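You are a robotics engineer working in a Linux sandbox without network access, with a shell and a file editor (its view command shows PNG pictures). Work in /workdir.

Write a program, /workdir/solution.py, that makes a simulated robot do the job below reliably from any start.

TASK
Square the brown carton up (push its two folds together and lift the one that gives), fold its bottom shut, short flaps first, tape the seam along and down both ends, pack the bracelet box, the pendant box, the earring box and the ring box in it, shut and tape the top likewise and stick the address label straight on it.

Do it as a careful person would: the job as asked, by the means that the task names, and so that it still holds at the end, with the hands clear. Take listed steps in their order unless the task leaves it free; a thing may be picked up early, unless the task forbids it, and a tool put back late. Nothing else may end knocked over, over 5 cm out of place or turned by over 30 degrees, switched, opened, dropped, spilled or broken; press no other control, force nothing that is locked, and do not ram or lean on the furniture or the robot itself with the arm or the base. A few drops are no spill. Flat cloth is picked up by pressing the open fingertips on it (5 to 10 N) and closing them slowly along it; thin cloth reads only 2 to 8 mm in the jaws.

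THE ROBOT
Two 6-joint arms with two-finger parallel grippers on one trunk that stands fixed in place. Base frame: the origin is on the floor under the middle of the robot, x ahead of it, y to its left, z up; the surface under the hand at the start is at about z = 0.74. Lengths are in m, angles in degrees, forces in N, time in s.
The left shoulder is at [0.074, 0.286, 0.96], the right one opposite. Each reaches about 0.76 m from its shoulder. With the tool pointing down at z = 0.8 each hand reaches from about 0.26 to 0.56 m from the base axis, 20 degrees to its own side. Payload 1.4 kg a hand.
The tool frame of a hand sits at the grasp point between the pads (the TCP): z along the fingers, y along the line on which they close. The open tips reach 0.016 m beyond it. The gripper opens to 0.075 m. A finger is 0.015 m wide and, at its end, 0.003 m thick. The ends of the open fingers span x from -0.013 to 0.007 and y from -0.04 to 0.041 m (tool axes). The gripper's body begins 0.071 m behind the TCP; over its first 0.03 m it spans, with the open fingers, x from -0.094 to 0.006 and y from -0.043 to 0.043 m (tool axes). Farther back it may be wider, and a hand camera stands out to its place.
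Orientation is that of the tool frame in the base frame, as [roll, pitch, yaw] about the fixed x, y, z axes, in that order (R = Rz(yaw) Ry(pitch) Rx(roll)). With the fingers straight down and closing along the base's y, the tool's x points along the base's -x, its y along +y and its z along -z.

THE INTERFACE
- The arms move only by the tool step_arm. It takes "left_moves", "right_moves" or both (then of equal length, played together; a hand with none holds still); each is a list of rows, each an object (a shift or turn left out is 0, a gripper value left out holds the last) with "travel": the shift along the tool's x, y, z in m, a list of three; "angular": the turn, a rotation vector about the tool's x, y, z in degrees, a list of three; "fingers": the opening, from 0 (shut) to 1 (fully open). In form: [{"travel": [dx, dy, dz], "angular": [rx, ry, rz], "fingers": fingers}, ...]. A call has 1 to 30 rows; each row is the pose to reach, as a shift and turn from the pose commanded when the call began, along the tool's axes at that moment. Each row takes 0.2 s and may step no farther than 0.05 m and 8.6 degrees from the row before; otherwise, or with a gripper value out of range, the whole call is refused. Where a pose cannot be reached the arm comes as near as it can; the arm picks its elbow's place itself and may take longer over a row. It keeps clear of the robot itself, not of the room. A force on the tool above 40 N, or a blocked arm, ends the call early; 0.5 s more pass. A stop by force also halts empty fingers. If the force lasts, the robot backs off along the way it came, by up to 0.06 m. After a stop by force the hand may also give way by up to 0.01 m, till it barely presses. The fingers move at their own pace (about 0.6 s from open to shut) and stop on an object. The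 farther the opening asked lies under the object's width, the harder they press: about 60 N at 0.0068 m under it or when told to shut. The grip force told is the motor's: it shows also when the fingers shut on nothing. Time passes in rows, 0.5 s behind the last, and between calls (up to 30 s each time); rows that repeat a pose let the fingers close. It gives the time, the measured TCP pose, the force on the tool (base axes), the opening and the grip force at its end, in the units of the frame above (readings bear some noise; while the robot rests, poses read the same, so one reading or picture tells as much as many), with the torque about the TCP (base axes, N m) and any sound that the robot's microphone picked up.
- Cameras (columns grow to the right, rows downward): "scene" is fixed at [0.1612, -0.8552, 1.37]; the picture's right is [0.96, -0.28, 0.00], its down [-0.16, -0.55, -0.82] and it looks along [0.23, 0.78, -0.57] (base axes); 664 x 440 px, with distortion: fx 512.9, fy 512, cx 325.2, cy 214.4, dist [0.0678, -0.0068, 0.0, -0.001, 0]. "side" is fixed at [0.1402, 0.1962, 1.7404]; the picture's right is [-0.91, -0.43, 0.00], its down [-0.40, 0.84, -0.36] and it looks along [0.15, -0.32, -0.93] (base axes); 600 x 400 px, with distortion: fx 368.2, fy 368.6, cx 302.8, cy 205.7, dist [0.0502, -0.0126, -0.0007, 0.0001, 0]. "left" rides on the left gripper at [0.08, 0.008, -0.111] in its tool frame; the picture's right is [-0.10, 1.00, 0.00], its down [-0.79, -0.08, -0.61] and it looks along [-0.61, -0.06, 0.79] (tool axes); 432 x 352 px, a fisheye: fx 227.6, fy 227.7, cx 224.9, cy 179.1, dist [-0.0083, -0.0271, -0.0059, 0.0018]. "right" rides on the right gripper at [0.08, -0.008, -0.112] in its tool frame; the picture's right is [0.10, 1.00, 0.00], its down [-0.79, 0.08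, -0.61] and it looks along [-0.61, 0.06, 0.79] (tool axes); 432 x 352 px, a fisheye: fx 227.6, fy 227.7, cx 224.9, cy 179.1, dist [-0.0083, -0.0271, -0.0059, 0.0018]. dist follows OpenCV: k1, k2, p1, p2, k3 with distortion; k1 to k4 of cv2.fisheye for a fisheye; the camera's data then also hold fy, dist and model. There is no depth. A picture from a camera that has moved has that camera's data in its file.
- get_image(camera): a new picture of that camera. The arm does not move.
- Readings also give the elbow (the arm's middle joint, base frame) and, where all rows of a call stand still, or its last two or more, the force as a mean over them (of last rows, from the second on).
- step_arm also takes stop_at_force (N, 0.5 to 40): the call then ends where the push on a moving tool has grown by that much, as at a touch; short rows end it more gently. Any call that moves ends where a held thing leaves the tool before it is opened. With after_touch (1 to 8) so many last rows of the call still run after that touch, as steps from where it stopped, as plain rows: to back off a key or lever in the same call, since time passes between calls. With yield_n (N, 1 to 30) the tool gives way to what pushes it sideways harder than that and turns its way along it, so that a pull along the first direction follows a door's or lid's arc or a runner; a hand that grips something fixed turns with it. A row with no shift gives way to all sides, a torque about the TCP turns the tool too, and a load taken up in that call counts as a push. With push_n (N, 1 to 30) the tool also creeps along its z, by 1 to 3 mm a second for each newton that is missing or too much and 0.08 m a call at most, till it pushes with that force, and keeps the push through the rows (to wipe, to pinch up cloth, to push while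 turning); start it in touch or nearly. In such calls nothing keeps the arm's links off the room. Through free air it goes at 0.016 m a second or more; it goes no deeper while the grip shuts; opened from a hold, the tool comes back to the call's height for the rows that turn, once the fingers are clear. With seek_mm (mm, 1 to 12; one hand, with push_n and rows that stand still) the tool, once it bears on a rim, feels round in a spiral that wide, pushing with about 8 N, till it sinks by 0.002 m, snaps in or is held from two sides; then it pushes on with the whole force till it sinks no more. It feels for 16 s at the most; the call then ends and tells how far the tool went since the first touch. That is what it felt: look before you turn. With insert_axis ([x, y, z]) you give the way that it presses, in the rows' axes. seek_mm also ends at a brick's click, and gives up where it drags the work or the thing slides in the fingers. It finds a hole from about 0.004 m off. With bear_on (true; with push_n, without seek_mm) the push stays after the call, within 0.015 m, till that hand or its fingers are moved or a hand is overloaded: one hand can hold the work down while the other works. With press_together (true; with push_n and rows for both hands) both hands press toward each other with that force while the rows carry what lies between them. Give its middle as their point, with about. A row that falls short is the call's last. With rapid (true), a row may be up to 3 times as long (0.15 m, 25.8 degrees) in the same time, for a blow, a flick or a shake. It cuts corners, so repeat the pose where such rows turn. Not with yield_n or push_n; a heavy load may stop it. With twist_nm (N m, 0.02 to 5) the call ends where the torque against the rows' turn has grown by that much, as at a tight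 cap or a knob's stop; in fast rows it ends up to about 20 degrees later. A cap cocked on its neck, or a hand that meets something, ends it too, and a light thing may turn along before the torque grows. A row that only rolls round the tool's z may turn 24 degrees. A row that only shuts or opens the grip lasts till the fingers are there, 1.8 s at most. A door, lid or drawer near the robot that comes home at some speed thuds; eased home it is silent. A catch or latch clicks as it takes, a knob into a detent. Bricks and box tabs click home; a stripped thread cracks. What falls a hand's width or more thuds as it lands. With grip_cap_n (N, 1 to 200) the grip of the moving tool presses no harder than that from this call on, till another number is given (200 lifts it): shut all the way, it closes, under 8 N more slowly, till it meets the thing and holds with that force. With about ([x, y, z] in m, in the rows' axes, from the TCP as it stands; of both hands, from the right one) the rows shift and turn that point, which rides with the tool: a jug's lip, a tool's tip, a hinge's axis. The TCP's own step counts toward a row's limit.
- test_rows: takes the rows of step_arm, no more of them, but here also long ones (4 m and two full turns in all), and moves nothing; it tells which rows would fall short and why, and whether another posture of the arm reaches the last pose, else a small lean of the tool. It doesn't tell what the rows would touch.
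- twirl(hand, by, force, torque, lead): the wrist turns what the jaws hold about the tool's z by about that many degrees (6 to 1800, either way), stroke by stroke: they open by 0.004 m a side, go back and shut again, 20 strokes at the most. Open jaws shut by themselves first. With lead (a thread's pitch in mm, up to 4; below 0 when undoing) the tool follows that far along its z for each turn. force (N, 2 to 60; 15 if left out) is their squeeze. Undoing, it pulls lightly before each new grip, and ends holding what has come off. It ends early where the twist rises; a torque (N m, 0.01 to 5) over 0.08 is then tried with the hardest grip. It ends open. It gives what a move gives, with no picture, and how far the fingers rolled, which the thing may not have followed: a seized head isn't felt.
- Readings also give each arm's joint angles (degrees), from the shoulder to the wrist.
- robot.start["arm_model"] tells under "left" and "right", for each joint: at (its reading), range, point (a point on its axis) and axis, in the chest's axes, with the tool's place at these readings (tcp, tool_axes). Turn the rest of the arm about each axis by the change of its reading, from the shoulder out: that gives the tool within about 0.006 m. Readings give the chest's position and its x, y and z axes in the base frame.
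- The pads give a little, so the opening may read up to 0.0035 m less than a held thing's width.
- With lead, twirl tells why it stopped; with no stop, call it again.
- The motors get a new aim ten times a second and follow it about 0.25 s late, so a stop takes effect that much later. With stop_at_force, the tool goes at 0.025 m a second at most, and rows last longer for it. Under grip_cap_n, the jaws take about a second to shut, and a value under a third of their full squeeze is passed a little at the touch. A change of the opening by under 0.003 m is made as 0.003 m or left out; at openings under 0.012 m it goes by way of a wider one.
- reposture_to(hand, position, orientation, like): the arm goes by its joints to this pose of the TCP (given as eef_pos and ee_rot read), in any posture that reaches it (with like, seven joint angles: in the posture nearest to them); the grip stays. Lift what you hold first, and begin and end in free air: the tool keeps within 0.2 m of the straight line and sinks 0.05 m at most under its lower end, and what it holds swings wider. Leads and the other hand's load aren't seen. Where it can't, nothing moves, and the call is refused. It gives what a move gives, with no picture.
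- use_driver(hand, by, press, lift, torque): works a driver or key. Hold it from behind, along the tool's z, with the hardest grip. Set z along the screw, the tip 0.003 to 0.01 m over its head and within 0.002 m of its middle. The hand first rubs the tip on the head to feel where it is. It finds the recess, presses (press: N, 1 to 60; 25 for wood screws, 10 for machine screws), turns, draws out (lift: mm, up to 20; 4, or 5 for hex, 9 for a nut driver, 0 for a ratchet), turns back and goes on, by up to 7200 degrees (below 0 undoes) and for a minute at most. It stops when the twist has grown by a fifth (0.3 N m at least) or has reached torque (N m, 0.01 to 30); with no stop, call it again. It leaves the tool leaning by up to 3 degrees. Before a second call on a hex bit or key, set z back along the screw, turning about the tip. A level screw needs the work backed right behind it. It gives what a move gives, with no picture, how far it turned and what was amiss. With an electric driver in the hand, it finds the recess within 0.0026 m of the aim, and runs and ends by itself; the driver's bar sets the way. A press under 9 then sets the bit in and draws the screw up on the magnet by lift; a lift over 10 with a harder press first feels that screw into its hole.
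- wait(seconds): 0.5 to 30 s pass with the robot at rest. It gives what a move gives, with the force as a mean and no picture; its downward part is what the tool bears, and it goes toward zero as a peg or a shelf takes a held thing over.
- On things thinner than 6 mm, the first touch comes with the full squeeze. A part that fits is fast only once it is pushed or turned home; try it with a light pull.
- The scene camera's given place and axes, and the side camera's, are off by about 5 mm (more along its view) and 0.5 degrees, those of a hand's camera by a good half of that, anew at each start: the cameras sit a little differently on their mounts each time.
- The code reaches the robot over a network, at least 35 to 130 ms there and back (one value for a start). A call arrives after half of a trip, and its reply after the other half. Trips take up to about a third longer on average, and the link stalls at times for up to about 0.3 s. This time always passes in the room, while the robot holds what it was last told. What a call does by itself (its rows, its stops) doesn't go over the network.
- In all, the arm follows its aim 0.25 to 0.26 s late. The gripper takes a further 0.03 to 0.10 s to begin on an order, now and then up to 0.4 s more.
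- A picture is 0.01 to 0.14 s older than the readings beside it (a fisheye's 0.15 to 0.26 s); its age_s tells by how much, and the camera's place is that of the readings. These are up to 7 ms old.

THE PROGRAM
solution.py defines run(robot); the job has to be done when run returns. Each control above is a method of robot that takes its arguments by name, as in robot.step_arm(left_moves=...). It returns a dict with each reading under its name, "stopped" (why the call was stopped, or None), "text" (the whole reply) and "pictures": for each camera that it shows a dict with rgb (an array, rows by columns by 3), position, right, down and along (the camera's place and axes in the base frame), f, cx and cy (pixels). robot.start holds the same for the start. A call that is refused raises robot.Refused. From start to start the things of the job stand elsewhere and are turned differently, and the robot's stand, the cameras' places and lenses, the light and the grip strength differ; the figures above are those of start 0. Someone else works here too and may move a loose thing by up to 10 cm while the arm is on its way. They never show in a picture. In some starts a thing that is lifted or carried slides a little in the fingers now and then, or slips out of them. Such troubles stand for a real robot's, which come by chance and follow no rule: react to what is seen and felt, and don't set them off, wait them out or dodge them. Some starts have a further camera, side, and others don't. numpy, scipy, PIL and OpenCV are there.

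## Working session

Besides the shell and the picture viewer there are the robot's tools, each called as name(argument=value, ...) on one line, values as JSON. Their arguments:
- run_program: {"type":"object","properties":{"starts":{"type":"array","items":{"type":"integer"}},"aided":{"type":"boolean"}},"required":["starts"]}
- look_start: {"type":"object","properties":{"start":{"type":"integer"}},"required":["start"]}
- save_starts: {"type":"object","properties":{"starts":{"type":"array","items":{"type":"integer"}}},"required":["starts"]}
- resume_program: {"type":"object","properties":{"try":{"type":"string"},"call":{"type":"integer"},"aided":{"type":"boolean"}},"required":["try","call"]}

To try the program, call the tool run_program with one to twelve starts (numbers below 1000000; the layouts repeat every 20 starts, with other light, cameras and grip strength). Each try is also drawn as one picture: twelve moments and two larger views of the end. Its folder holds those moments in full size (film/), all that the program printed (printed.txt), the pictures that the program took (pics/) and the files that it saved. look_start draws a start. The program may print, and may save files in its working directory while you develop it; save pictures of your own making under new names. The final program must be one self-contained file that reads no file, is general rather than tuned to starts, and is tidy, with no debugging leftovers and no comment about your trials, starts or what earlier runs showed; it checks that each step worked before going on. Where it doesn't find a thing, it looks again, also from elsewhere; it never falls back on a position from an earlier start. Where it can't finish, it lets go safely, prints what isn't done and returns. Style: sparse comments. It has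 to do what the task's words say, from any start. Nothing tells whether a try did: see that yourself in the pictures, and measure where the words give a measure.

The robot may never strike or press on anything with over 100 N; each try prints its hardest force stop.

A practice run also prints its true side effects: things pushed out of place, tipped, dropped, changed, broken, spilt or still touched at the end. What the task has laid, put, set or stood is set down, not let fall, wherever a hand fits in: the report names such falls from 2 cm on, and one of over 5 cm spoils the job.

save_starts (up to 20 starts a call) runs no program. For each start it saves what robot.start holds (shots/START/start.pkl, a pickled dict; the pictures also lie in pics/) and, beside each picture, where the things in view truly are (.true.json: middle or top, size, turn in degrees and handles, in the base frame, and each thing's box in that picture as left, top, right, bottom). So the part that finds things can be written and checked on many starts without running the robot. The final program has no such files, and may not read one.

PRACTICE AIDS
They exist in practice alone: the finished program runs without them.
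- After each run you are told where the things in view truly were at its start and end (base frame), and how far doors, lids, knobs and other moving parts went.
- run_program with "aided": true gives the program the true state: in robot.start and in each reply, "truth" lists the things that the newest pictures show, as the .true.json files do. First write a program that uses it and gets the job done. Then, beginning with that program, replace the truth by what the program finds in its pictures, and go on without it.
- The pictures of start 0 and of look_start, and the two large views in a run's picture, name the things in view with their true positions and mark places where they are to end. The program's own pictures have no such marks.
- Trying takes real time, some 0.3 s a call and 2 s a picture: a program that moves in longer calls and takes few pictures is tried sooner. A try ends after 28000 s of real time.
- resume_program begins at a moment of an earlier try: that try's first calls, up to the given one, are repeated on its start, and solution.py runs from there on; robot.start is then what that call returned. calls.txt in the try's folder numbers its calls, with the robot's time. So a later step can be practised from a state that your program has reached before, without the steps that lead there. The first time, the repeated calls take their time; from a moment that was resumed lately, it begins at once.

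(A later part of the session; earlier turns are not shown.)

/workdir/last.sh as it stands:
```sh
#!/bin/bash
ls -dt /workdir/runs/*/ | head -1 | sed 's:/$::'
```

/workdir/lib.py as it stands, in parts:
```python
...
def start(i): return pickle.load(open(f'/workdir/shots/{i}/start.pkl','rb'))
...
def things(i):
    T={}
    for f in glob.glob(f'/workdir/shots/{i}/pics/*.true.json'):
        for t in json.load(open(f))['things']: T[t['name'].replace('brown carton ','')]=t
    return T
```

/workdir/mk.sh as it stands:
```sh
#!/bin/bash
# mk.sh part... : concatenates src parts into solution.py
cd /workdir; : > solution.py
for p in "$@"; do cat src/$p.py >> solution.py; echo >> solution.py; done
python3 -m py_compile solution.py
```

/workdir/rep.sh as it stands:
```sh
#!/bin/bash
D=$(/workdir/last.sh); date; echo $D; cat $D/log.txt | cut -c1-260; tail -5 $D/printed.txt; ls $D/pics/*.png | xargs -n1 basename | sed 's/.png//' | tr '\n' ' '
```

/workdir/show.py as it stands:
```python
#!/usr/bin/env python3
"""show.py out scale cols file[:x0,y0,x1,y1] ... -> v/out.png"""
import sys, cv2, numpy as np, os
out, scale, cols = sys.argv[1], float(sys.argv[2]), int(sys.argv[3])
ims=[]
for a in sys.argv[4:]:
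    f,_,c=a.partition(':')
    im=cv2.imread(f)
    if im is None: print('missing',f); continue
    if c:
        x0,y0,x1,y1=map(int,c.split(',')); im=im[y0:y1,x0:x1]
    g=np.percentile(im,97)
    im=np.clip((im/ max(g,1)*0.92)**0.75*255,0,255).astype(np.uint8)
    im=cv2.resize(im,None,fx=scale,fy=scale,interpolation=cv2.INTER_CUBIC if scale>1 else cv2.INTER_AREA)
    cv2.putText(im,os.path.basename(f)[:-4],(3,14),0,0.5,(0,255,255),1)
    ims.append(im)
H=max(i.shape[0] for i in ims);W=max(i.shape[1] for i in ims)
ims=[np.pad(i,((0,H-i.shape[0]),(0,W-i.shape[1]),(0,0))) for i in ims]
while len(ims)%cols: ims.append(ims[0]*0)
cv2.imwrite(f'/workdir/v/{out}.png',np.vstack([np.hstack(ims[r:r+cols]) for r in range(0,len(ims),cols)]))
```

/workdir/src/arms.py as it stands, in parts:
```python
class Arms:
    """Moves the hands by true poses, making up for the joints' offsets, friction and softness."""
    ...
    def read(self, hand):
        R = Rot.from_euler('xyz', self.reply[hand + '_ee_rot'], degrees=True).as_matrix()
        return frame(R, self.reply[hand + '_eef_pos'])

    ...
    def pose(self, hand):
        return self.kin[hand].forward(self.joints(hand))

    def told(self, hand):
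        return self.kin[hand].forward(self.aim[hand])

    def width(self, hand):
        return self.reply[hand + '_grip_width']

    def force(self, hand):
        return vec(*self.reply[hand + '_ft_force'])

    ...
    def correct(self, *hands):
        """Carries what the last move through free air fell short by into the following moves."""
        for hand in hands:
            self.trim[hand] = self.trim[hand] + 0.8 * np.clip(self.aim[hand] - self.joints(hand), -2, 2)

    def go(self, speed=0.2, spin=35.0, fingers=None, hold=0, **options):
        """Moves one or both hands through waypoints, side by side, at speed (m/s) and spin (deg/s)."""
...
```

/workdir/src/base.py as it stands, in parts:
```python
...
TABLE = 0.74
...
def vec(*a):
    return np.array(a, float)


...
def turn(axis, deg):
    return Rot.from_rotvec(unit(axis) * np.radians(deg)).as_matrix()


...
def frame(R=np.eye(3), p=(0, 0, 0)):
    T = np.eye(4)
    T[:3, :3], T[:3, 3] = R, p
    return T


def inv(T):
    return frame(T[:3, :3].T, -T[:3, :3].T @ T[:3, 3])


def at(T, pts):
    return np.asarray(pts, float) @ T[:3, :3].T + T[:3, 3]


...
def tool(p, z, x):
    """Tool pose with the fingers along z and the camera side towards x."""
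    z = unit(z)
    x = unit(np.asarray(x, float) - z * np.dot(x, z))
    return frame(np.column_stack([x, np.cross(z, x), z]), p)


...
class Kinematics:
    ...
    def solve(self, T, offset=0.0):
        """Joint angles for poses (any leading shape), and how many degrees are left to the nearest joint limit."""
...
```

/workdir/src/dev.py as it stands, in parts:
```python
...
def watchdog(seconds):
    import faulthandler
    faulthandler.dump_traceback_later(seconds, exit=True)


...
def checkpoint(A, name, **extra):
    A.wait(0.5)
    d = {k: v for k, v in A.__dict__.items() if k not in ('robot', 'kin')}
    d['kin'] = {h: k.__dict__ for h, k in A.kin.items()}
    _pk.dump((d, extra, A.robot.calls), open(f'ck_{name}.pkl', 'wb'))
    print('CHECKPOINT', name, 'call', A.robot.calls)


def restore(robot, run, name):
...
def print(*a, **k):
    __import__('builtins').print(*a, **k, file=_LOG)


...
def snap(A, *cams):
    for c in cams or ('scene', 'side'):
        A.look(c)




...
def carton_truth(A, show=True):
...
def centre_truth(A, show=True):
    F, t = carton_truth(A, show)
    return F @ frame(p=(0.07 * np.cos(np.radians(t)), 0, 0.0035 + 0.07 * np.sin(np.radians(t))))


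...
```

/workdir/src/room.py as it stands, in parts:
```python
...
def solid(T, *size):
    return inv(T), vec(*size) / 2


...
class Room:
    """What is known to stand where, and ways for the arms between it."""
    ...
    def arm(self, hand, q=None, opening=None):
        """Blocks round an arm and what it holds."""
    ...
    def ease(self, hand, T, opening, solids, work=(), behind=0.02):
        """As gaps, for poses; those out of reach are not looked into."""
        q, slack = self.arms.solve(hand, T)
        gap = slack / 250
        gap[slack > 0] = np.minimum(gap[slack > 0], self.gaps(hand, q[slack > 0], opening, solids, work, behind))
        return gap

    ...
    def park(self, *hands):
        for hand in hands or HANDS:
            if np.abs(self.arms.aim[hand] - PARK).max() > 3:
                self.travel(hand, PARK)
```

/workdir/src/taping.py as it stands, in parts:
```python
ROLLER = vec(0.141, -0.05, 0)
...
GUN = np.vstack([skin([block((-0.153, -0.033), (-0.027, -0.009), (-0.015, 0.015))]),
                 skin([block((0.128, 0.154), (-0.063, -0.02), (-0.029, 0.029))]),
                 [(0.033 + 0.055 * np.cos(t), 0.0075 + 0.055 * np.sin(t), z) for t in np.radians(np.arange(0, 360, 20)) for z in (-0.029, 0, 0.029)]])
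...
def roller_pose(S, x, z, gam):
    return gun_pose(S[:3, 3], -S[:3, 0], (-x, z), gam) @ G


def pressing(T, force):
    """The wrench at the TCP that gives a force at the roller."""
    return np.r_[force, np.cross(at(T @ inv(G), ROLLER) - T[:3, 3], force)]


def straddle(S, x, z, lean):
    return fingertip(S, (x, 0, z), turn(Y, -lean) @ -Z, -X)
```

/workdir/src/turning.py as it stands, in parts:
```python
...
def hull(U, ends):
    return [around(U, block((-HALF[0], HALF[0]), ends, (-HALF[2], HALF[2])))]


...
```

resume_program(try="046_start17", call=193, aided=true)

```text
start 17: the program ran to its end; ended at 390 s after 30 calls; force stops 0; side effects: parcel gun is still touched; picture: runs/048_start17/film.png
truly, at the start (base frame, m): brown carton middle [0.468, -0.131, 0.742], turned -91.0 degrees; bracelet box middle [0.666, -0.05, 0.753], turned 44.0 degrees; brown carton inside top [0.426, -0.131, 0.813], turned -91.0 degrees; pendant box middle [0.543, 0.116, 0.755], turned 130.0 degrees; earring box middle [0.398, 0.126, 0.754], turned -22.0 degrees; ring box middle [0.356, 0.236, 0.759], turned -83.0 degrees; address label middle [0.639, 0.101, 0.815], turned -88.0 degrees; brown carton front bottom flap middle [0.384, -0.13, 0.742], turned to 0.0 degrees (shut 90.0, open 0.0); brown carton left bottom flap middle [0.389, -0.1, 0.748], turned to 0.0 degrees (shut 90.0, open 0.0); brown carton back bottom flap middle [0.382, -0.27, 0.751], turned to 0.0 degrees (shut 90.0, open 0.0); care box middle [0.475, 0.455, 0.755], turned -90.0 degrees; brown carton left wall middle [0.469, -0.101, 0.748], turned to 2.0 degrees (shut 90.0, open 0.0); brown carton right bottom flap middle [0.386, -0.3, 0.744], turned to -0.0 degrees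 (shut 90.0, open 0.0); brown carton back wall middle [0.466, -0.271, 0.751], turned to 178.0 degrees (shut 90.0, open 0.0); brown carton right wall middle [0.466, -0.302, 0.744], turned to 2.0 degrees (shut 90.0, open 0.0); brown carton left top flap middle [0.549, -0.103, 0.748], turned to 0.0 degrees (shut 90.0, open 0.0)
truly, at the end (base frame, m): brown carton middle [0.234, 0.046, 0.852], turned -66.0 degrees; bracelet box middle [0.666, -0.05, 0.753], turned 44.0 degrees; brown carton inside top [0.296, 0.075, 0.898], turned -66.0 degrees; pendant box middle [0.543, 0.116, 0.755], turned 130.0 degrees; earring box middle [0.404, 0.139, 0.754], turned -37.0 degrees; ring box middle [0.356, 0.236, 0.759], turned -83.0 degrees; address label middle [0.639, 0.101, 0.815], turned -88.0 degrees; red tape gun middle [0.306, 0.015, 0.993], turned -66.0 degrees; brown carton back bottom flap middle [0.338, 0.088, 0.931], turned to 49.1 degrees (shut 90.0, open 0.0); brown carton front bottom flap middle [0.261, 0.06, 0.913], turned to 71.8 degrees (shut 90.0, open 0.0); brown carton right bottom flap middle [0.326, 0.012, 0.903], turned to 89.4 degrees (shut 90.0, open 0.0); brown carton left bottom flap middle [0.269, 0.132, 0.899], turned to 89.2 degrees (shut 90.0, open 0.0); brown carton back wall middle [0.367, 0.099, 0.861], turned to 92.8 degrees (shut 90.0, open 0.0); brown carton right wall middle [0.342, -0.021, 0.859], turned to 87.2 degrees (shut 90.0, open 0.0); brown carton left wall middle [0.259, 0.165, 0.854], turned to 87.2 degrees (shut 90.0, open 0.0); brown carton front top flap middle [0.241, 0.046, 0.768], turned to 1.1 degrees (shut 90.0, open 0.0)
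truly, parts that move: brown carton front bottom flap turns from 90 (shut) to 0 (open) degrees: 0 at the start, 0 to 90.4 on the way, 71.8 at the end; brown carton left bottom flap turns from 90 (shut) to 0 (open) degrees: 0 at the start, 0 to 90.2 on the way, 89.2 at the end; brown carton back bottom flap turns from 90 (shut) to 0 (open) degrees: 0 at the start, 0 to 90.3 on the way, 49.1 at the end; brown carton left wall turns from 90 (shut) to 0 (open) degrees: 2 at the start, 2 to 87.9 on the way, 87.2 at the end; brown carton right bottom flap turns from 90 (shut) to 0 (open) degrees: -0 at the start, -0 to 90.2 on the way, 89.4 at the end; brown carton back wall turns from 90 (shut) to 0 (open) degrees: 178 at the start, 92.1 to 178 on the way, 92.8 at the end; brown carton right wall turns from 90 (shut) to 0 (open) degrees: 2 at the start, 2 to 87.9 on the way, 87.2 at the end; brown carton left top flap turns from 90 (shut) to 0 (open) degrees: 0 at the start, 0 to 0 on the way, -0 at the end
```

```bash
cd /workdir; ./rep.sh; D=$(./last.sh); ./show.py a 1.3 3 $(for f in $D/pics/*scene.png; do echo $f:150,60,520,340; done) $D/pics/*side.png:150,100,520,380
```

```text
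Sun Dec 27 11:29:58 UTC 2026
/workdir/runs/048_start17
near roller [132.2  -3.2 -49.5] F [ 8.  4. -3.] None 0.0218
    carton c[ 0.412 -0.143  0.859] rpy[-90.    0.  -61.8] skew 88 bot[90.4, 90.2, 90.3, 90.2] top[nan, nan, nan, -0.0] n9 err0.6
touch roller [115.4   1.8 -46.9] F [11.  4. -3.] None 0.0218
    carton c[ 0.412 -0.143  0.859] rpy[-90.    0.  -61.8] skew 88 bot[90.4, 90.2, 90.3, 90.2] top[nan, nan, nan, -0.0] n9 err0.6
   TEXT 197 heard: rip
touch roller [112.9   2.4 -46.8] F [14.  4. -3.] None 0.0218
    carton c[ 0.412 -0.143  0.859] rpy[-90.    0.  -61.8] skew 88 bot[90.4, 90.2, 90.3, 90.2] top[nan, nan, nan, -0.0] n9 err0.6
   TEXT 198 heard: rip
up roller [113.6   3.9 -34.3] F [  5.  -1. -10.] None 0.0218
    carton c[ 0.412 -0.143  0.859] rpy[-90.    0.  -61.8] skew 88 bot[90.4, 90.2, 90.3, 90.2] top[nan, nan, nan, -0.0] n9 err0.6
up roller [109.7   3.8 -23.6] F [ 5.  0. -8.] None 0.0218
    carton c[ 0.412 -0.143  0.859] rpy[-90.   -0.  -61.8] skew 88 bot[90.4, 90.2, 90.3, 90.2] top[nan, nan, nan, -0.0] n9 err0.7
   TEXT 202 heard: rip
up roller [109.7   3.6  -4.7] F [  6.   1. -11.] None 0.0218
    carton c[ 0.412 -0.143  0.859] rpy[-90.   -0.  -61.8] skew 88 bot[90.4, 90.2, 90.3, 90.2] top[nan, nan, nan, -0.0] n9 err0.7
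up roller [110.7   3.2   4.3] F [ 2.  2. -7.] None 0.0218
    carton c[ 0.412 -0.143  0.859] rpy[-90.    0.  -61.8] skew 88 bot[90.4, 90.2, 90.3, 90.2] top[nan, nan, nan, -0.0] n9 err0.6
edge roller [99.8 -4.9 14. ] F [ 8.  5. -1.] None 0.0218
    carton c[ 0.412 -0.143  0.859] rpy[-89.9   0.  -61.8] skew 88 bot[90.4, 90.2, 90.3, 90.2] top[nan, nan, nan, -0.0] n9 err0.5
top roller [113.2 -16.3 -15.7] F [ 7.  6. -1.] None 0.0218
    carton c[ 0.412 -0.143  0.859] rpy[-89.9   0.  -61.8] skew 88 bot[90.4, 90.2, 90.3, 90.2] top[nan, nan, nan, -0.0] n9 err0.5
top roller [111.7 -30.3 -28.3] F [ 7.  4. -1.] None 0.0218
    carton c[ 0.412 -0.143  0.859] rpy[-89.9   0.  -61.8] skew 88 bot[90.4, 90.2, 90.3, 90.2] top[nan, nan, nan, -0.0] n9 err0.5
   TEXT 209 heard: snap
    carton c[ 0.365 -0.063  0.859] rpy[-90.   -0.1 -63. ] skew 88 bot[53.2, 89.6, 53.2, 88.6] top[nan, nan, nan, -0.0] n9 err0.7
    carton c[ 0.365 -0.063  0.859] rpy[-90.   -0.1 -63. ] skew 88 bot[53.2, 89.6, 53.2, 88.6] top[nan, nan, nan, -0.0] n9 err0.7
   route left 3 7 -0.003 [0.02  0.032]
top roller [ -4.7 -57.7 -48.7] F [ 1. -1. -1.] None 0.0218
    carton c[ 0.35  -0.037  0.86 ] rpy[-89.6  -0.8 -65.9] skew 87 bot[52.8, 89.4, 53.1, 88.6] top[nan, -0.0, nan, nan] n9 err0.5
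top roller [-101.2  -24.7  -37.6] F [ 5. -5. -7.] None 0.0218
    carton c[0.306 0.069 0.857] rpy[-86.3  -1.4 -67. ] skew 87 bot[52.9, 89.4, 51.1, 88.7] top[nan, 0.0, nan, nan] n9 err0.5
CHECKPOINT end call 215
edge roller [-118.4   -5.3  -18.4] F [ 6. -6. -6.] None 0.0218
    carton c[0.308 0.078 0.857] rpy[-86.9  -1.2 -65.1] skew 87 bot[53.1, 89.4, 49.5, 88.7] top[nan, 0.0, nan, nan] n9 err0.6
edge roller [-105.3   -4.1   -4.6] F [ 7. -4. -6.] None 0.0218
    carton c[0.308 0.078 0.857] rpy[-86.9  -1.3 -65. ] skew 87 bot[53.1, 89.4, 49.5, 88.7] top[1.2, nan, nan, nan] n9 err0.5
wall roller [-89.5  -8.7  -1.6] F [ 0. -0. -1.] None 0.0218
    carton c[0.305 0.078 0.856] rpy[-86.   -1.9 -64.9] skew 87 bot[53.1, 89.4, 49.5, 88.7] top[1.1, nan, nan, nan] n9 err0.5
wall roller [-90.2  -7.7 -25.7] F [-0.  0.  3.] None 0.0218
    carton c[0.307 0.078 0.856] rpy[-86.3  -1.6 -64.9] skew 87 bot[71.7, 89.4, 49.1, 89.2] top[1.1, nan, nan, nan] n9 err0.7
244_scene 246_scene 248_scene 252_scene 257_scene 259_scene 262_scene 265_scene 267_scene 268_side missing /workdir/runs/048_start17/pics/*side.png[ WARN:0@0.175] global loadsave.cpp:275 findDecoder imread_('/workdir/runs/048_start17/pics/*side.png'): can't open/read file: check file path/integrity
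```

View /workdir/v/a.png

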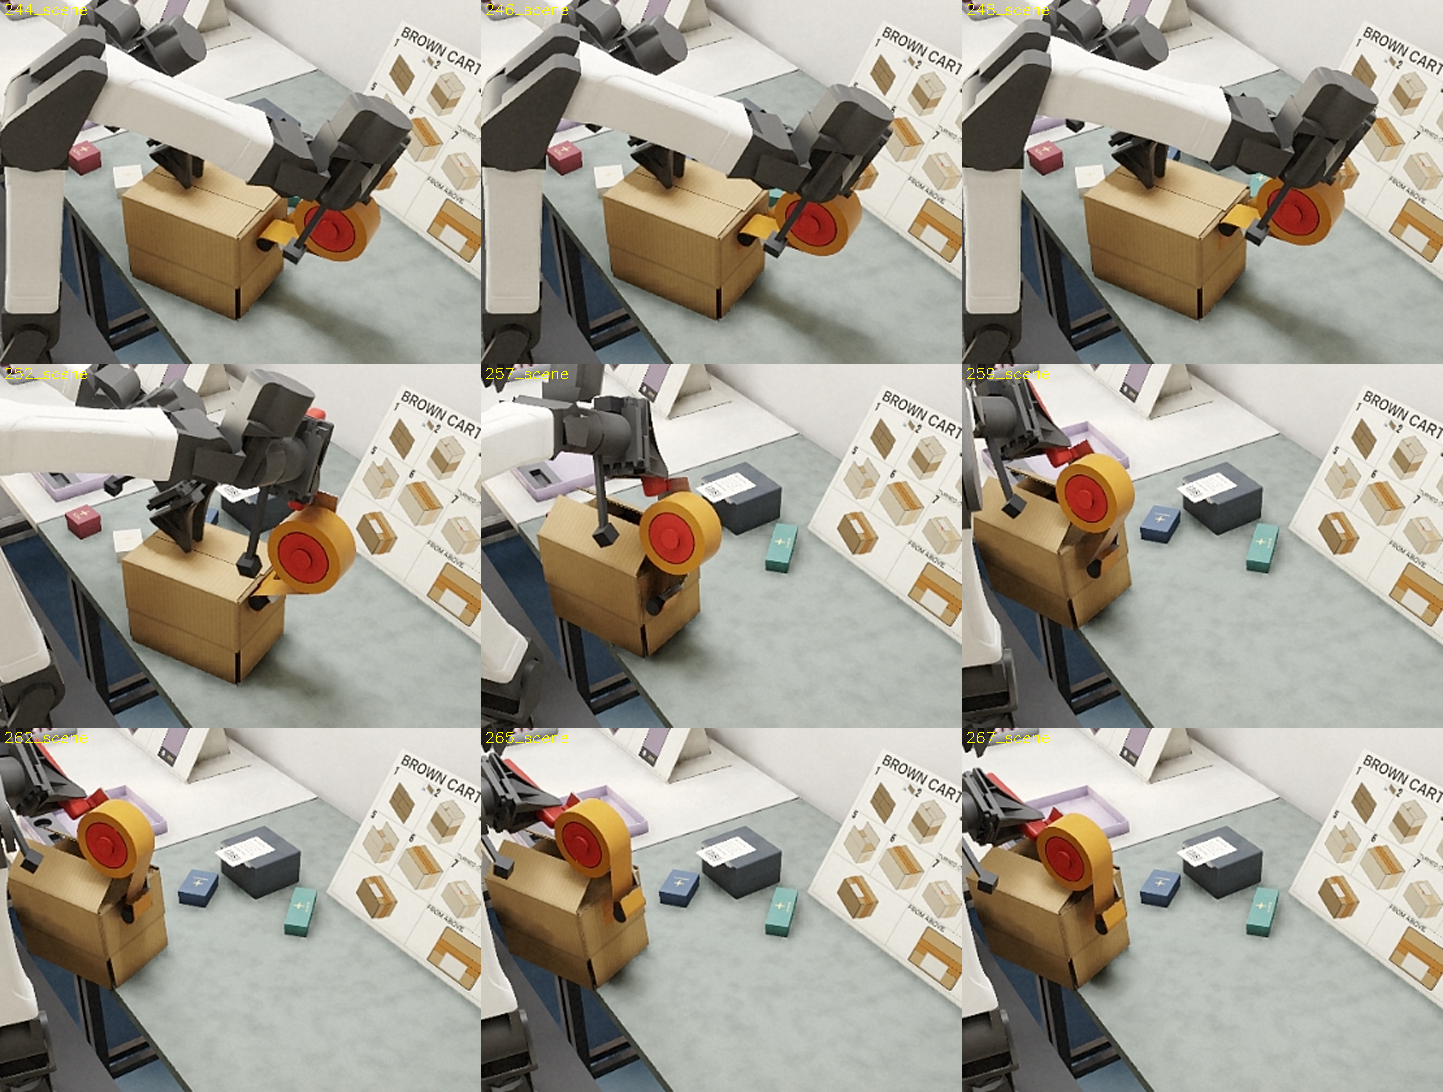

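```bash
cd /workdir
cat > src/x.py <<'EOF'
def run(robot):
    watchdog(900)
    A,e=restore(robot,'046_start17','ready'); S=e['S']; room=Room(A)
    def step(tag,x,z,gam,F=(0,0),speed=0.04,hold=2):
        T=roller_pose(S,x,z,gam)
        A.go(right=T,speed=speed,spin=20,hold=hold,push=dict(right=pressing(T,S[:3,:3]@vec(F[0],0,F[1]))))
        r=at(inv(S)@A.pose('right')@inv(G),ROLLER); print(tag,'roller',np.round(r*1000,1),'F',np.round(S[:3,:3].T@A.force('right')),A.reply['stopped'],A.width('right')); carton_truth(A)
    A.go(left=A.told('left'),push=dict(left=-20*Z))
    step('near',0.135,-0.055,-65); A.correct('right')
    step('touch',0.116,-0.055,-65,(-8,0),hold=3)
    step('up',0.116,0.0,-65,(-8,0),0.025,0)
    step('edge',0.11,0.015,-70,(-6,0),0.02,0)
    step('top',0.07,0.014,-80,(0,-3),0.03,0)
    step('top',0.06,0.014,-85,(0,-12),0.02); snap(A,'scene')
    A.go(left=[straddle(S,-0.04,0.04,35),straddle(S,-0.16,0.1,45)],push=dict(left=0*Z)); carton_truth(A)
    room.held['right']=at(inv(G),GUN); room.things['carton']=hull(centre_truth(A),(-0.12,0.05)); room.park('left')
    step('top',0.0,0.014,-115,(0,-14),0.03); snap(A,'scene')
    step('top',-0.085,0.014,-140,(0,-14),0.03); snap(A,'scene')
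    checkpoint(A,'end',S=S)
    step('edge',-0.105,0.012,-145,(0,-6),0.02); snap(A,'scene')
    step('edge',-0.117,0.003,-145,(0,-2),0.02)
    step('wall',-0.117,-0.015,-145,(0,0),0.02); snap(A,'scene')
    step('wall',-0.117,-0.045,-145,(0,0),0.02); snap(A,'scene','side','left')
EOF
./mk.sh base arms vision survey room carton turning folding taping dev x
cat > t.py <<'EOF'
exec(open('lib.py').read())
for p in ('turning','folding','taping'): exec(open(f'src/{p}.py').read())
class R0: start=start(0)
A=Arms(R0); room=Room(A); room.held['right']=at(inv(G),GUN)
path=[(0.135,-0.055,-65),(0.116,0,-65),(0.06,0.014,-85),(0,0.014,-110),(-0.05,0.014,-130),(-0.1,0.014,-140),(-0.116,-0.01,-140),(-0.116,-0.05,-140),(-0.116,-0.05,-110)]
L=np.array([tool((a,b,0),turn(Z,az)@turn(Y,-lean)@-Z,turn(Z,az)@turn(Y,-lean)@turn(Z,roll)@-X) for a in (-0.08,-0.05,-0.02,0.01) for b in (0.055,) for az in range(-120,61,15) for lean in (15,30,45,60) for roll in (-60,-30,0,30,60)])
L[:,:3,3]-=0.016*L[:,:3,2]
for H in (0.1675,0.0995):
  for yaw in (-35,-45,-55,-65,-75):
    for x,y in ((0.34,-0.15),(0.38,-0.15),(0.42,-0.15),(0.34,-0.08),(0.38,-0.08),(0.42,-0.08),(0.38,0)):
        S=frame(turn(Z,yaw),(x,y,TABLE+H))
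        box=[solid(S@frame(p=(0,0,-H/2)),0.207,0.147,H)]
        R=np.array([roller_pose(S,*p) for p in path])
        q,sl=A.solve('right',R)
        g=room.ease('right',R,0.02,[],box)
        if g.min()<-0.02: continue
        arms_=[b for i in range(4,9) for b in room.arm('right',q[i],0.02)]
        e=room.ease('left',S@L,0.0,arms_,box,0.0)
        k=e.argmax()
        P(H,yaw,x,y,'right',np.round(g*1000).astype(int),'left',round(e[k]*1000),np.round(L[k][:3,3],3),np.round(L[k][:3,2],2),(e>0.005).sum())
EOF
(timeout 300 python3 t.py > t.out 2>&1 &)
```

```text
(no output)
```

resume_program(try="046_start17", call=193, aided=true)

```text
start 17: the program ran to its end; ended at 380 s after 24 calls; force stops 0; side effects: parcel gun is still touched; picture: runs/049_start17/film.png
truly, at the start (base frame, m): brown carton middle [0.468, -0.131, 0.742], turned -91.0 degrees; bracelet box middle [0.666, -0.05, 0.753], turned 44.0 degrees; brown carton inside top [0.426, -0.131, 0.813], turned -91.0 degrees; pendant box middle [0.543, 0.116, 0.755], turned 130.0 degrees; earring box middle [0.398, 0.126, 0.754], turned -22.0 degrees; ring box middle [0.356, 0.236, 0.759], turned -83.0 degrees; address label middle [0.639, 0.101, 0.815], turned -88.0 degrees; brown carton front bottom flap middle [0.384, -0.13, 0.742], turned to 0.0 degrees (shut 90.0, open 0.0); brown carton left bottom flap middle [0.389, -0.1, 0.748], turned to 0.0 degrees (shut 90.0, open 0.0); brown carton back bottom flap middle [0.382, -0.27, 0.751], turned to 0.0 degrees (shut 90.0, open 0.0); care box middle [0.475, 0.455, 0.755], turned -90.0 degrees; brown carton left wall middle [0.469, -0.101, 0.748], turned to 2.0 degrees (shut 90.0, open 0.0); brown carton right bottom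 flap middle [0.386, -0.3, 0.744], turned to -0.0 degrees (shut 90.0, open 0.0); brown carton back wall middle [0.466, -0.271, 0.751], turned to 178.0 degrees (shut 90.0, open 0.0); brown carton right wall middle [0.466, -0.302, 0.744], turned to 2.0 degrees (shut 90.0, open 0.0); brown carton left top flap middle [0.549, -0.103, 0.748], turned to 0.0 degrees (shut 90.0, open 0.0)
truly, at the end (base frame, m): brown carton middle [0.334, -0.176, 0.859], turned -63.0 degrees; bracelet box middle [0.666, -0.05, 0.753], turned 44.0 degrees; brown carton inside top [0.398, -0.143, 0.901], turned -63.0 degrees; pendant box middle [0.543, 0.116, 0.755], turned 130.0 degrees; earring box middle [0.398, 0.126, 0.754], turned -22.0 degrees; ring box middle [0.356, 0.236, 0.759], turned -83.0 degrees; address label middle [0.639, 0.101, 0.815], turned -88.0 degrees; red tape gun middle [0.299, 0.034, 0.986], turned -62.0 degrees; brown carton left wall middle [0.353, -0.055, 0.859], turned to 87.8 degrees (shut 90.0, open 0.0); brown carton left bottom flap middle [0.368, -0.087, 0.903], turned to 90.0 degrees (shut 90.0, open 0.0); brown carton left top flap middle [0.353, -0.055, 0.779], turned to -0.0 degrees (shut 90.0, open 0.0); brown carton front bottom flap middle [0.366, -0.16, 0.907], turned to 90.3 degrees (shut 90.0, open 0.0); brown carton back bottom flap middle [0.433, -0.131, 0.907], turned to 90.2 degrees (shut 90.0, open 0.0); care box middle [0.475, 0.455, 0.755], turned -90.0 degrees; brown carton back wall middle [0.464, -0.115, 0.859], turned to 92.2 degrees (shut 90.0, open 0.0); brown carton right bottom flap middle [0.431, -0.204, 0.903], turned to 90.2 degrees (shut 90.0, open 0.0)
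truly, parts that move: brown carton front bottom flap turns from 90 (shut) to 0 (open) degrees: 0 at the start, 0 to 90.4 on the way, 90.3 at the end; brown carton left bottom flap turns from 90 (shut) to 0 (open) degrees: 0 at the start, 0 to 90.3 on the way, 90 at the end; brown carton back bottom flap turns from 90 (shut) to 0 (open) degrees: 0 at the start, 0 to 90.4 on the way, 90.2 at the end; brown carton left wall turns from 90 (shut) to 0 (open) degrees: 2 at the start, 2 to 87.9 on the way, 87.8 at the end; brown carton right bottom flap turns from 90 (shut) to 0 (open) degrees: -0 at the start, -0 to 90.4 on the way, 90.2 at the end; brown carton back wall turns from 90 (shut) to 0 (open) degrees: 178 at the start, 92.1 to 178 on the way, 92.2 at the end; brown carton right wall turns from 90 (shut) to 0 (open) degrees: 2 at the start, 2 to 87.9 on the way, 87.8 at the end; brown carton left top flap turns from 90 (shut) to 0 (open) degrees: 0 at the start, 0 to 0 on the way, -0 at the end
```

```bash
cd /workdir; ./rep.sh; D=$(./last.sh); ./show.py a 1.3 3 $(for f in $D/pics/*scene.png; do echo $f:150,60,520,340; done) $(ls $D/pics/*side.png):150,100,520,380 $(ls $D/pics/*left.png); cat t.out
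```

```text
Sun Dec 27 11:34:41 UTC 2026
/workdir/runs/049_start17
near roller [133.1  -2.6 -53.4] F [ 8.  4. -3.] None 0.0218
    carton c[ 0.412 -0.143  0.859] rpy[-90.    0.  -61.8] skew 88 bot[90.4, 90.2, 90.3, 90.2] top[nan, nan, nan, -0.0] n9 err0.6
touch roller [113.6   3.1 -52.4] F [14.  3. -4.] None 0.0218
    carton c[ 0.412 -0.143  0.859] rpy[-90.   -0.  -61.8] skew 88 bot[90.4, 90.2, 90.3, 90.2] top[nan, nan, nan, -0.0] n9 err0.7
   TEXT 197 heard: rip, rip
up roller [112.6   4.6  -0.1] F [  6.  -0. -10.] None 0.0218
    carton c[ 0.412 -0.143  0.859] rpy[-89.9  -0.  -61.7] skew 88 bot[90.4, 90.2, 90.3, 90.2] top[nan, nan, nan, -0.0] n9 err0.6
   TEXT 198 heard: rip
edge roller [ 53.3 -12.2  29.2] F [ 6.  2. -4.] None 0.0218
    carton c[ 0.412 -0.143  0.859] rpy[-89.9   0.  -61.8] skew 88 bot[90.4, 90.2, 90.3, 90.2] top[nan, nan, nan, -0.0] n9 err0.5
top roller [65.6 -6.3 12.7] F [6. 5. 2.] None 0.0218
    carton c[ 0.412 -0.143  0.859] rpy[-89.9   0.  -61.8] skew 88 bot[90.4, 90.2, 90.3, 90.2] top[nan, nan, nan, -0.0] n9 err0.5
   TEXT 200 heard: rip
top roller [66.9 -1.5 11.9] F [4. 4. 8.] None 0.0218
    carton c[ 0.412 -0.143  0.859] rpy[-89.9   0.  -61.8] skew 88 bot[90.4, 90.2, 90.4, 90.2] top[nan, nan, nan, -0.0] n9 err0.5
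    carton c[ 0.408 -0.138  0.859] rpy[-89.9  -0.1 -61.9] skew 88 bot[90.4, 90.4, 90.4, 90.3] top[nan, nan, nan, -0.0] n9 err0.5
    carton c[ 0.408 -0.138  0.859] rpy[-89.9  -0.1 -61.9] skew 88 bot[90.4, 90.4, 90.4, 90.3] top[nan, nan, nan, -0.0] n9 err0.5
   route left 2 1 -0.024 [0.032 0.032]
   TEXT 204 heard: rip, rip, rip
top roller [10.4  7.1 11.5] F [ 3. -0.  6.] None 0.0218
    carton c[ 0.408 -0.138  0.859] rpy[-90.   -0.1 -62.1] skew 88 bot[90.4, 90.3, 90.3, 90.1] top[nan, nan, nan, nan] n8 err0.4
   TEXT 206 heard: rip, rip, rip
top roller [-68.7 -11.3   8.8] F [ 6. -4.  3.] None 0.0218
    carton c[ 0.408 -0.138  0.859] rpy[-90.1  -0.1 -61.9] skew 88 bot[90.4, 90.3, 90.3, 90.1] top[nan, nan, nan, -0.0] n8 err0.6
CHECKPOINT end call 208
edge roller [-95.   -5.5  10.8] F [ 7. -4. -1.] None 0.0218
    carton c[ 0.408 -0.138  0.859] rpy[-90.1  -0.1 -61.9] skew 88 bot[90.4, 90.3, 90.3, 90.1] top[nan, nan, nan, -0.0] n8 err0.6
   TEXT 211 heard: snap, rip
edge roller [-114.1   -2.     8.7] F [ 6. -4. -4.] None 0.0218
    carton c[ 0.408 -0.138  0.859] rpy[-90.   -0.2 -62. ] skew 88 bot[90.4, 90.3, 90.3, 90.1] top[nan, nan, nan, -0.0] n8 err0.5
wall roller [-122.4    1.9  -15. ] F [-1. -1.  1.] None 0.0218
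    carton c[ 0.409 -0.138  0.859] rpy[-90.    0.  -61.8] skew 88 bot[90.4, 90.3, 90.3, 90.1] top[nan, nan, nan, -0.0] n8 err0.7
wall roller [-119.7    2.1  -41.2] F [-1. -1.  0.] None 0.0218
    carton c[ 0.409 -0.139  0.859] rpy[-90.   -0.1 -61.9] skew 88 bot[90.3, 90.2, 90.2, 90.0] top[nan, nan, nan, -0.0] n8 err0.5
246_scene 250_scene 252_scene 255_scene 258_scene 260_scene 261_side 262_left 0.1675 -35 0.34 -0.15 right [ 69  71 120 147 132 114 104  77 100] left 4 [0.007 0.066 0.011] [ 0.18 -0.68 -0.71] 0
0.1675 -35 0.38 -0.15 right [ 72  74 122 147 132 129 116  77 100] left 4 [-0.023  0.066  0.011] [ 0.18 -0.68 -0.71] 0
0.1675 -35 0.42 -0.15 right [ 28   9 124 147 132 126 112  77 100] left 4 [-0.053  0.066  0.011] [ 0.18 -0.68 -0.71] 0
0.1675 -35 0.34 -0.08 right [ 92  96 147 147 132 126 117  77 100] left 4 [-0.02   0.066  0.011] [ 0.   -0.71 -0.71] 0
0.1675 -35 0.38 -0.08 right [ 94  98 147 147 132 141 117  77 100] left 4 [-0.023  0.066  0.011] [ 0.18 -0.68 -0.71] 0
0.1675 -35 0.42 -0.08 right [ 96  85 147 147 132 142 117  77 100] left 2 [0.006 0.068 0.008] [ 0.22 -0.84 -0.5 ] 0
0.1675 -35 0.38 0 right [123 131 147 147 132 141 117  77 100] left 2 [-0.054  0.068  0.008] [ 0.22 -0.84 -0.5 ] 0
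0.1675 -45 0.34 -0.15 right [ 81  84 147 147 132  99  91  77 100] left 2 [0.006 0.068 0.008] [ 0.22 -0.84 -0.5 ] 0
0.1675 -45 0.38 -0.15 right [ 86  89 147 147 132 131 117  77 100] left 1 [-0.027  0.067  0.008] [ 0.43 -0.75 -0.5 ] 0
0.1675 -45 0.42 -0.15 right [ 91  94 147 147 132 143 118  78 100] left 0 [-0.083  0.058  0.015] [ 0.18 -0.18 -0.97] 0
0.1675 -45 0.34 -0.08 right [110 116 147 147 132 104  98  77 100] left 0 [-0.084  0.068  0.008] [ 0.22 -0.84 -0.5 ] 0
0.1675 -45 0.38 -0.08 right [114 119 147 147 132 129 117  77 100] left -1 [-0.023  0.066  0.011] [ 0.18 -0.68 -0.71] 0
0.1675 -45 0.42 -0.08 right [117 122 147 147 132 143 118  78 100] left 0 [-0.086  0.045  0.011] [ 0.35  0.61 -0.71] 0
0.1675 -45 0.38 0 right [123 144 147 147 132 128 117  77 100] left 0 [-0.048  0.059  0.015] [-0.13 -0.22 -0.97] 0
0.1675 -55 0.34 -0.15 right [ 96 100 147 147 132  83  77  77 100] left 0 [-0.024  0.053  0.015] [ 0.22  0.13 -0.97] 0
0.1675 -55 0.38 -0.15 right [104 108 147 147 132 109 102  77 100] left 0 [-0.054  0.053  0.015] [ 0.22  0.13 -0.97] 0
0.1675 -55 0.42 -0.15 right [111 115 147 147 132 135 119  80 100] left -1 [-0.026  0.065  0.011] [ 0.35 -0.61 -0.71] 0
0.1675 -55 0.34 -0.08 right [123 138 147 147 127  83  79  77 100] left -1 [-0.08   0.063  0.014] [ 0.   -0.5  -0.87] 0
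0.1675 -55 0.38 -0.08 right [123 143 147 147 132 105  99  77 100] left 0 [-0.083  0.066  0.011] [ 0.18 -0.68 -0.71] 0
0.1675 -55 0.42 -0.08 right [123 144 147 147 132 126 119  80 100] left -1 [0.    0.065 0.008] [ 0.61 -0.61 -0.5 ] 0
0.1675 -55 0.38 0 right [123 144 147 147 132 102  97  77 100] left 0 [-0.09   0.065  0.008] [ 0.61 -0.61 -0.5 ] 0
0.1675 -65 0.34 -0.15 right [111 118 147 147 108  67  64  64 100] left -1 [0.006 0.057 0.015] [ 0.22 -0.13 -0.97] 0
0.1675 -65 0.38 -0.15 right [123 130 147 147 132  88  83  77 100] left -1 [-0.056  0.065  0.011] [ 0.35 -0.61 -0.71] 0
0.1675 -65 0.42 -0.15 right [123 139 147 147 132 110 104  85 100] left -5 [-0.084  0.055  0.015] [ 0.26  0.   -0.97] 0
0.1675 -65 0.34 -0.08 right [123 144 147 147 100  65  62  62 100] left -1 [-0.024  0.062  0.014] [ 0.25 -0.43 -0.87] 0
0.1675 -65 0.38 -0.08 right [123 144 147 147 122  83  79  77 100] left -1 [-0.09   0.061  0.011] [ 0.61 -0.35 -0.71] 0
0.1675 -65 0.42 -0.08 right [123 144 147 147 132 101  96  85 100] left -1 [-0.022  0.051  0.015] [ 0.13  0.22 -0.97] 0
0.1675 -65 0.38 0 right [123 144 147 147 111  78  75  75 100] left -3 [-0.026  0.065  0.011] [ 0.35 -0.61 -0.71] 0
0.1675 -75 0.34 -0.15 right [110 138 147 147  85  53  51  51 100] left -1 [-0.083  0.058  0.015] [ 0.18 -0.18 -0.97] 0
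0.1675 -75 0.38 -0.15 right [123 144 147 147 107  70  66  66 100] left 0 [-0.028  0.063  0.011] [ 0.5  -0.5  -0.71] 0
0.1675 -75 0.42 -0.15 right [123 144 147 147 128  87  83  83 100] left -1 [0.    0.061 0.011] [ 0.61 -0.35 -0.71] 0
0.1675 -75 0.34 -0.08 right [110 144 147 147  76  50  48  48 100] left 0 [0.008 0.051 0.015] [ 0.13  0.22 -0.97] 0
0.1675 -75 0.38 -0.08 right [123 144 147 147  94  63  60  60 100] left -1 [-0.054  0.057  0.015] [ 0.22 -0.13 -0.97] 0
0.1675 -75 0.42 -0.08 right [123 144 147 147 112  78  74  74 100] left -2 [-0.053  0.058  0.015] [ 0.18 -0.18 -0.97] 0
0.0995 -35 0.34 -0.15 right [ 69  71 120 114  75  73  49   9  42] left 4 [0.007 0.066 0.011] [ 0.18 -0.68 -0.71] 0
0.0995 -35 0.38 -0.15 right [ 72  74 122 129  77  73  49   9  43] left 4 [0.007 0.066 0.011] [ 0.18 -0.68 -0.71] 0
0.0995 -35 0.42 -0.15 right [ 75  77 124 147  85  75  49  10  59] left 4 [-0.053  0.066  0.011] [ 0.18 -0.68 -0.71] 0
0.0995 -35 0.34 -0.08 right [ 92  96 147 123  87  73  49   9  42] left 4 [0.007 0.066 0.011] [ 0.18 -0.68 -0.71] 0
0.0995 -35 0.38 -0.08 right [ 94  98 147 143  93  73  49   9  43] left 4 [-0.05   0.066  0.011] [ 0.   -0.71 -0.71] 0
0.0995 -35 0.42 -0.08 right [ 96  99 147 147 107  75  49  10  59] left 2 [-0.026  0.065  0.011] [ 0.35 -0.61 -0.71] 0
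0.0995 -35 0.38 0 right [123 131 147 143  93  73  49   9  43] left 2 [0.006 0.068 0.008] [ 0.22 -0.84 -0.5 ] 0
0.0995 -45 0.34 -0.15 right [ 81  84 147 113  87  73  49   9  42] left 4 [-0.053  0.066  0.011] [ 0.18 -0.68 -0.71] 0
0.0995 -45 0.38 -0.15 right [ 86  89 147 127  92  73  49   9  43] left 2 [-0.024  0.068  0.008] [ 0.22 -0.84 -0.5 ] 0
0.0995 -45 0.42 -0.15 right [ 91  94 147 147 103  76  50  13  57] left 0 [-0.084  0.068  0.008] [ 0.22 -0.84 -0.5 ] 0
0.0995 -45 0.34 -0.08 right [110 116 147 117  87  73  49   9  42] left 2 [0.006 0.068 0.008] [ 0.22 -0.84 -0.5 ] 0
0.0995 -45 0.38 -0.08 right [114 119 147 133  92  73  49   9  43] left 2 [-0.054  0.068  0.008] [ 0.22 -0.84 -0.5 ] 0
0.0995 -45 0.42 -0.08 right [117 122 147 147 103  76  50  13  57] left 0 [-0.086  0.045  0.011] [ 0.35  0.61 -0.71] 0
0.0995 -45 0.38 0 right [123 144 147 133  92  73  49   9  43] left 0 [-0.084  0.068  0.008] [ 0.22 -0.84 -0.5 ] 0
0.0995 -55 0.34 -0.15 right [ 96 100 143 113  87  73  49   9  42] left 0 [0.007 0.066 0.011] [ 0.18 -0.68 -0.71] 0
0.0995 -55 0.38 -0.15 right [104 108 147 127  92  73  49   9  44] left -1 [0.006 0.048 0.014] [ 0.25  0.43 -0.87] 0
0.0995 -55 0.42 -0.15 right [111 115 147 147 103  78  53  14  58] left 0 [0.002 0.057 0.014] [ 0.48 -0.13 -0.87] 0
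0.0995 -55 0.34 -0.08 right [123 138 143 113  87  73  49   9  42] left 0 [-0.084  0.068  0.008] [ 0.22 -0.84 -0.5 ] 0
0.0995 -55 0.38 -0.08 right [123 143 147 127  92  73  49   9  44] left 0 [-0.019  0.059  0.015] [-0.07 -0.25 -0.97] 0
0.0995 -55 0.42 -0.08 right [123 144 147 147 103  78  53  14  58] left -1 [0.    0.065 0.008] [ 0.61 -0.61 -0.5 ] 0
0.0995 -55 0.38 0 right [123 144 147 127  92  73  49   9  44] left 0 [-0.09   0.065  0.008] [ 0.61 -0.61 -0.5 ] 0
0.0995 -65 0.34 -0.15 right [111 118 130 111  87  67  49   9  42] left 0 [0.006 0.057 0.015] [ 0.22 -0.13 -0.97] 0
0.0995 -65 0.38 -0.15 right [123 130 147 123  94  74  49   9  48] left -1 [-0.056  0.065  0.011] [ 0.35 -0.61 -0.71] 0
0.0995 -65 0.42 -0.15 right [123 139 147 142 105  82  57  18  62] left 0 [-0.03   0.065  0.008] [ 0.61 -0.61 -0.5 ] 0
0.0995 -65 0.34 -0.08 right [111 130 130 111  87  65  49   9  42] left -2 [0.004 0.065 0.011] [ 0.35 -0.61 -0.71] 0
0.0995 -65 0.38 -0.08 right [123 144 147 123  94  74  49   9  48] left 0 [-0.049  0.059  0.015] [-0.07 -0.25 -0.97] 0
0.0995 -65 0.42 -0.08 right [123 144 147 142 105  82  57  18  62] left -1 [0.006 0.053 0.015] [ 0.22  0.13 -0.97] 0
0.0995 -65 0.38 0 right [123 144 147 123  94  74  49   9  48] left 0 [-0.019  0.059  0.015] [-0.07 -0.25 -0.97] 0
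0.0995 -75 0.34 -0.15 right [ 70  97 121 110  85  53  49   9  42] left 0 [-0.024  0.055  0.015] [ 0.26  0.   -0.97] 0
0.0995 -75 0.38 -0.15 right [108 128 137 122  97  70  54  17  53] left -2 [-0.052  0.051  0.015] [ 0.13  0.22 -0.97] 0
0.0995 -75 0.42 -0.15 right [123 144 147 140 110  87  65  38  71] left -1 [0.006 0.048 0.014] [ 0.25  0.43 -0.87] 0
0.0995 -75 0.34 -0.08 right [ 70  97 122 110  76  50  48   9  42] left -1 [0.004 0.061 0.014] [ 0.35 -0.35 -0.87] 0
0.0995 -75 0.38 -0.08 right [108 128 137 122  94  63  54  17  53] left -1 [-0.084  0.062  0.014] [ 0.25 -0.43 -0.87] 0
0.0995 -75 0.42 -0.08 right [123 144 147 140 110  78  65  38  71] left -1 [-0.084  0.062  0.014] [ 0.25 -0.43 -0.87] 0
```

View /workdir/v/a.png

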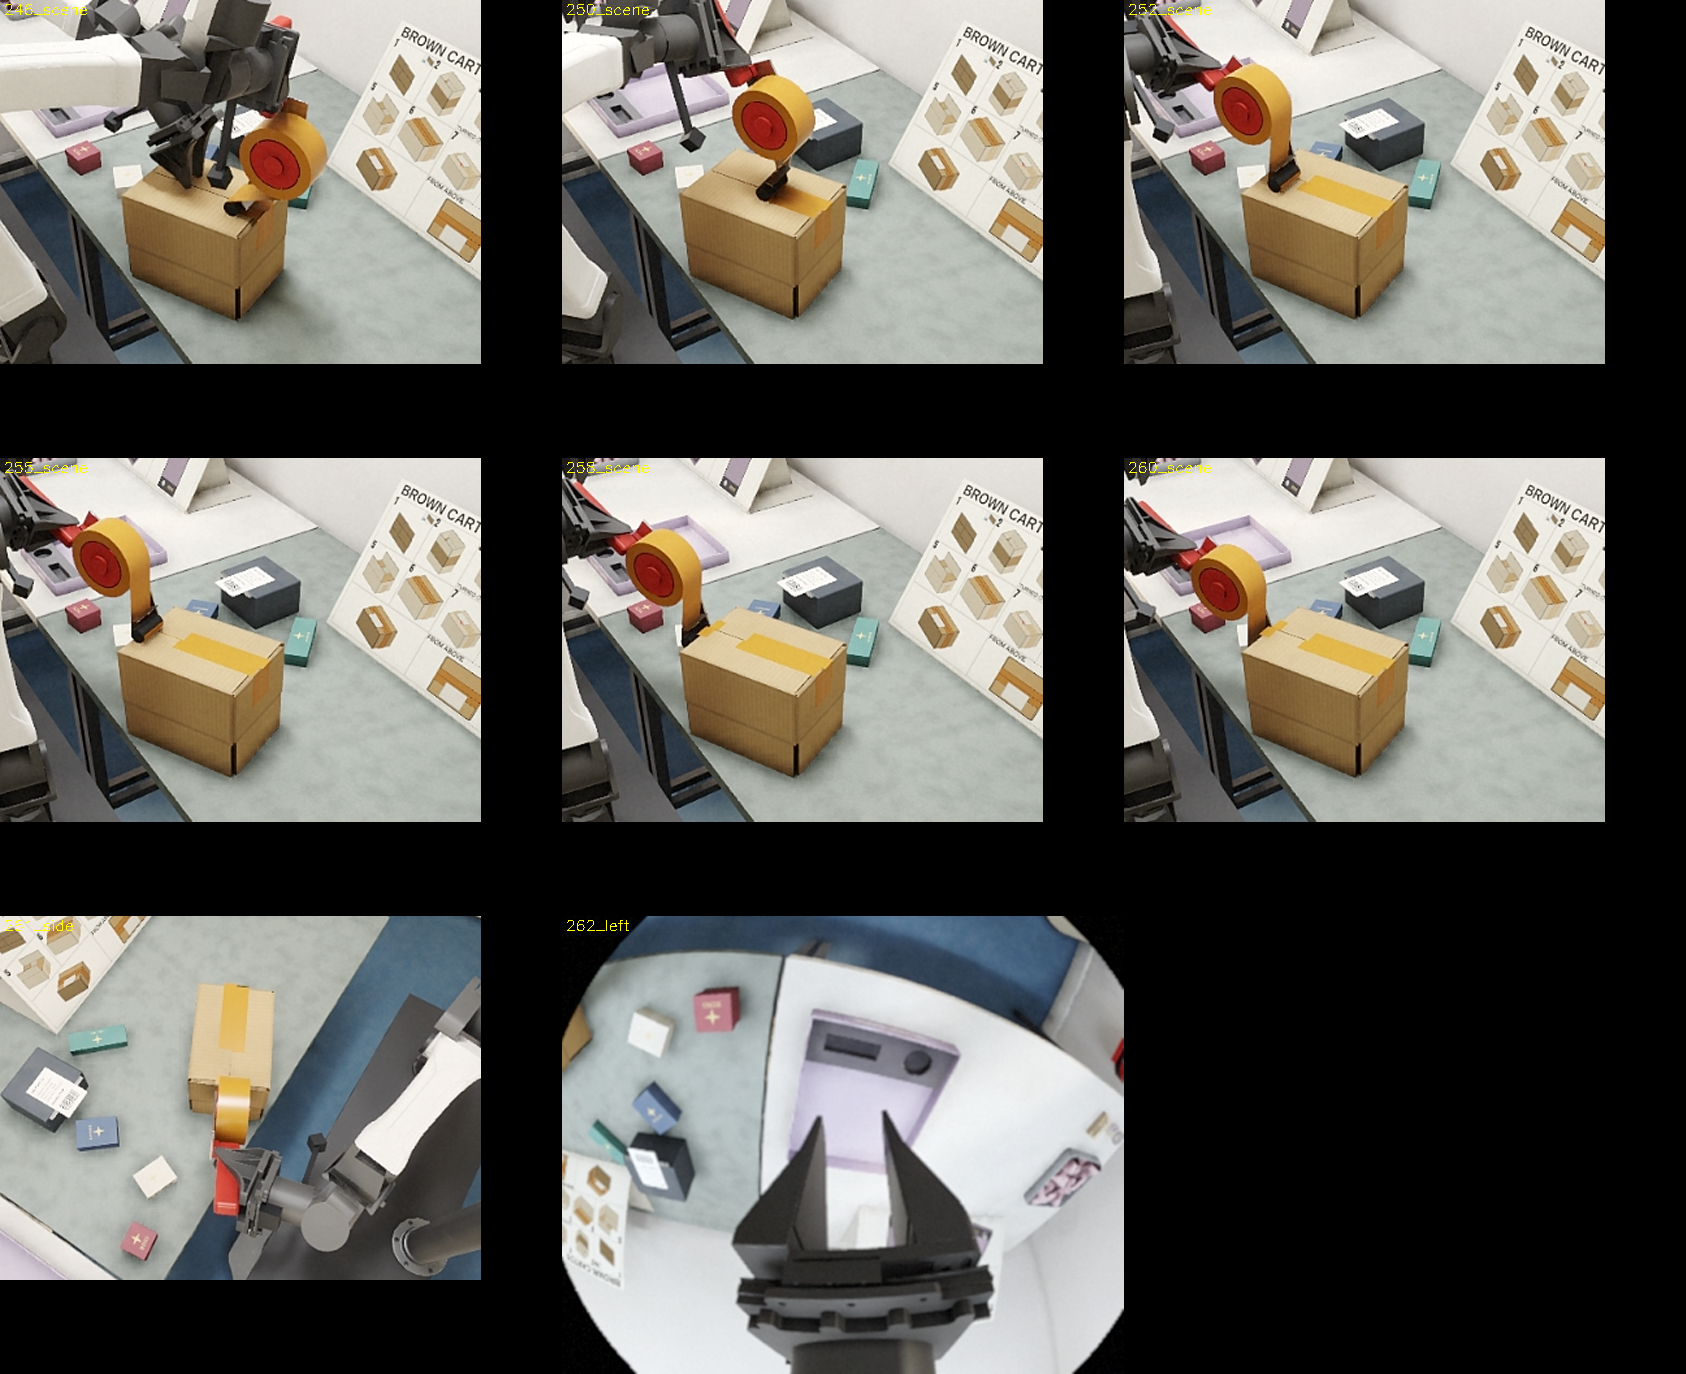

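```bash
cd /workdir; D=$(./last.sh); ./show.py a 4.5 2 $D/pics/250_scene.png:240,130,390,260 $D/pics/252_scene.png:210,130,360,260 $D/pics/255_scene.png:210,130,360,260 $D/pics/258_scene.png:210,130,360,260; cat $D/calls.txt | tail -32 | cut -c1-150
```

```text
186 328.8 s step_arm
187 330.0 s step_arm
188 331.4 s step_arm
189 332.4 s step_arm
190 333.4 s step_arm
191 333.4 s get_image
192 333.5 s get_image
193 334.6 s wait
194 335.4 s step_arm
195 337.4 s step_arm
196 339.2 s step_arm
197 342.0 s step_arm
198 344.2 s step_arm
199 347.2 s step_arm
200 349.6 s step_arm
201 349.7 s get_image
202 351.6 s step_arm
203 356.2 s step_arm
204 362.7 s step_arm
205 362.8 s get_image
206 369.4 s step_arm
207 369.5 s get_image
208 370.6 s wait
209 373.4 s step_arm
210 373.5 s get_image
211 375.3 s step_arm
212 377.3 s step_arm
213 377.4 s get_image
214 380.0 s step_arm
215 380.1 s get_image
216 380.1 s get_image
217 380.2 s get_image
```

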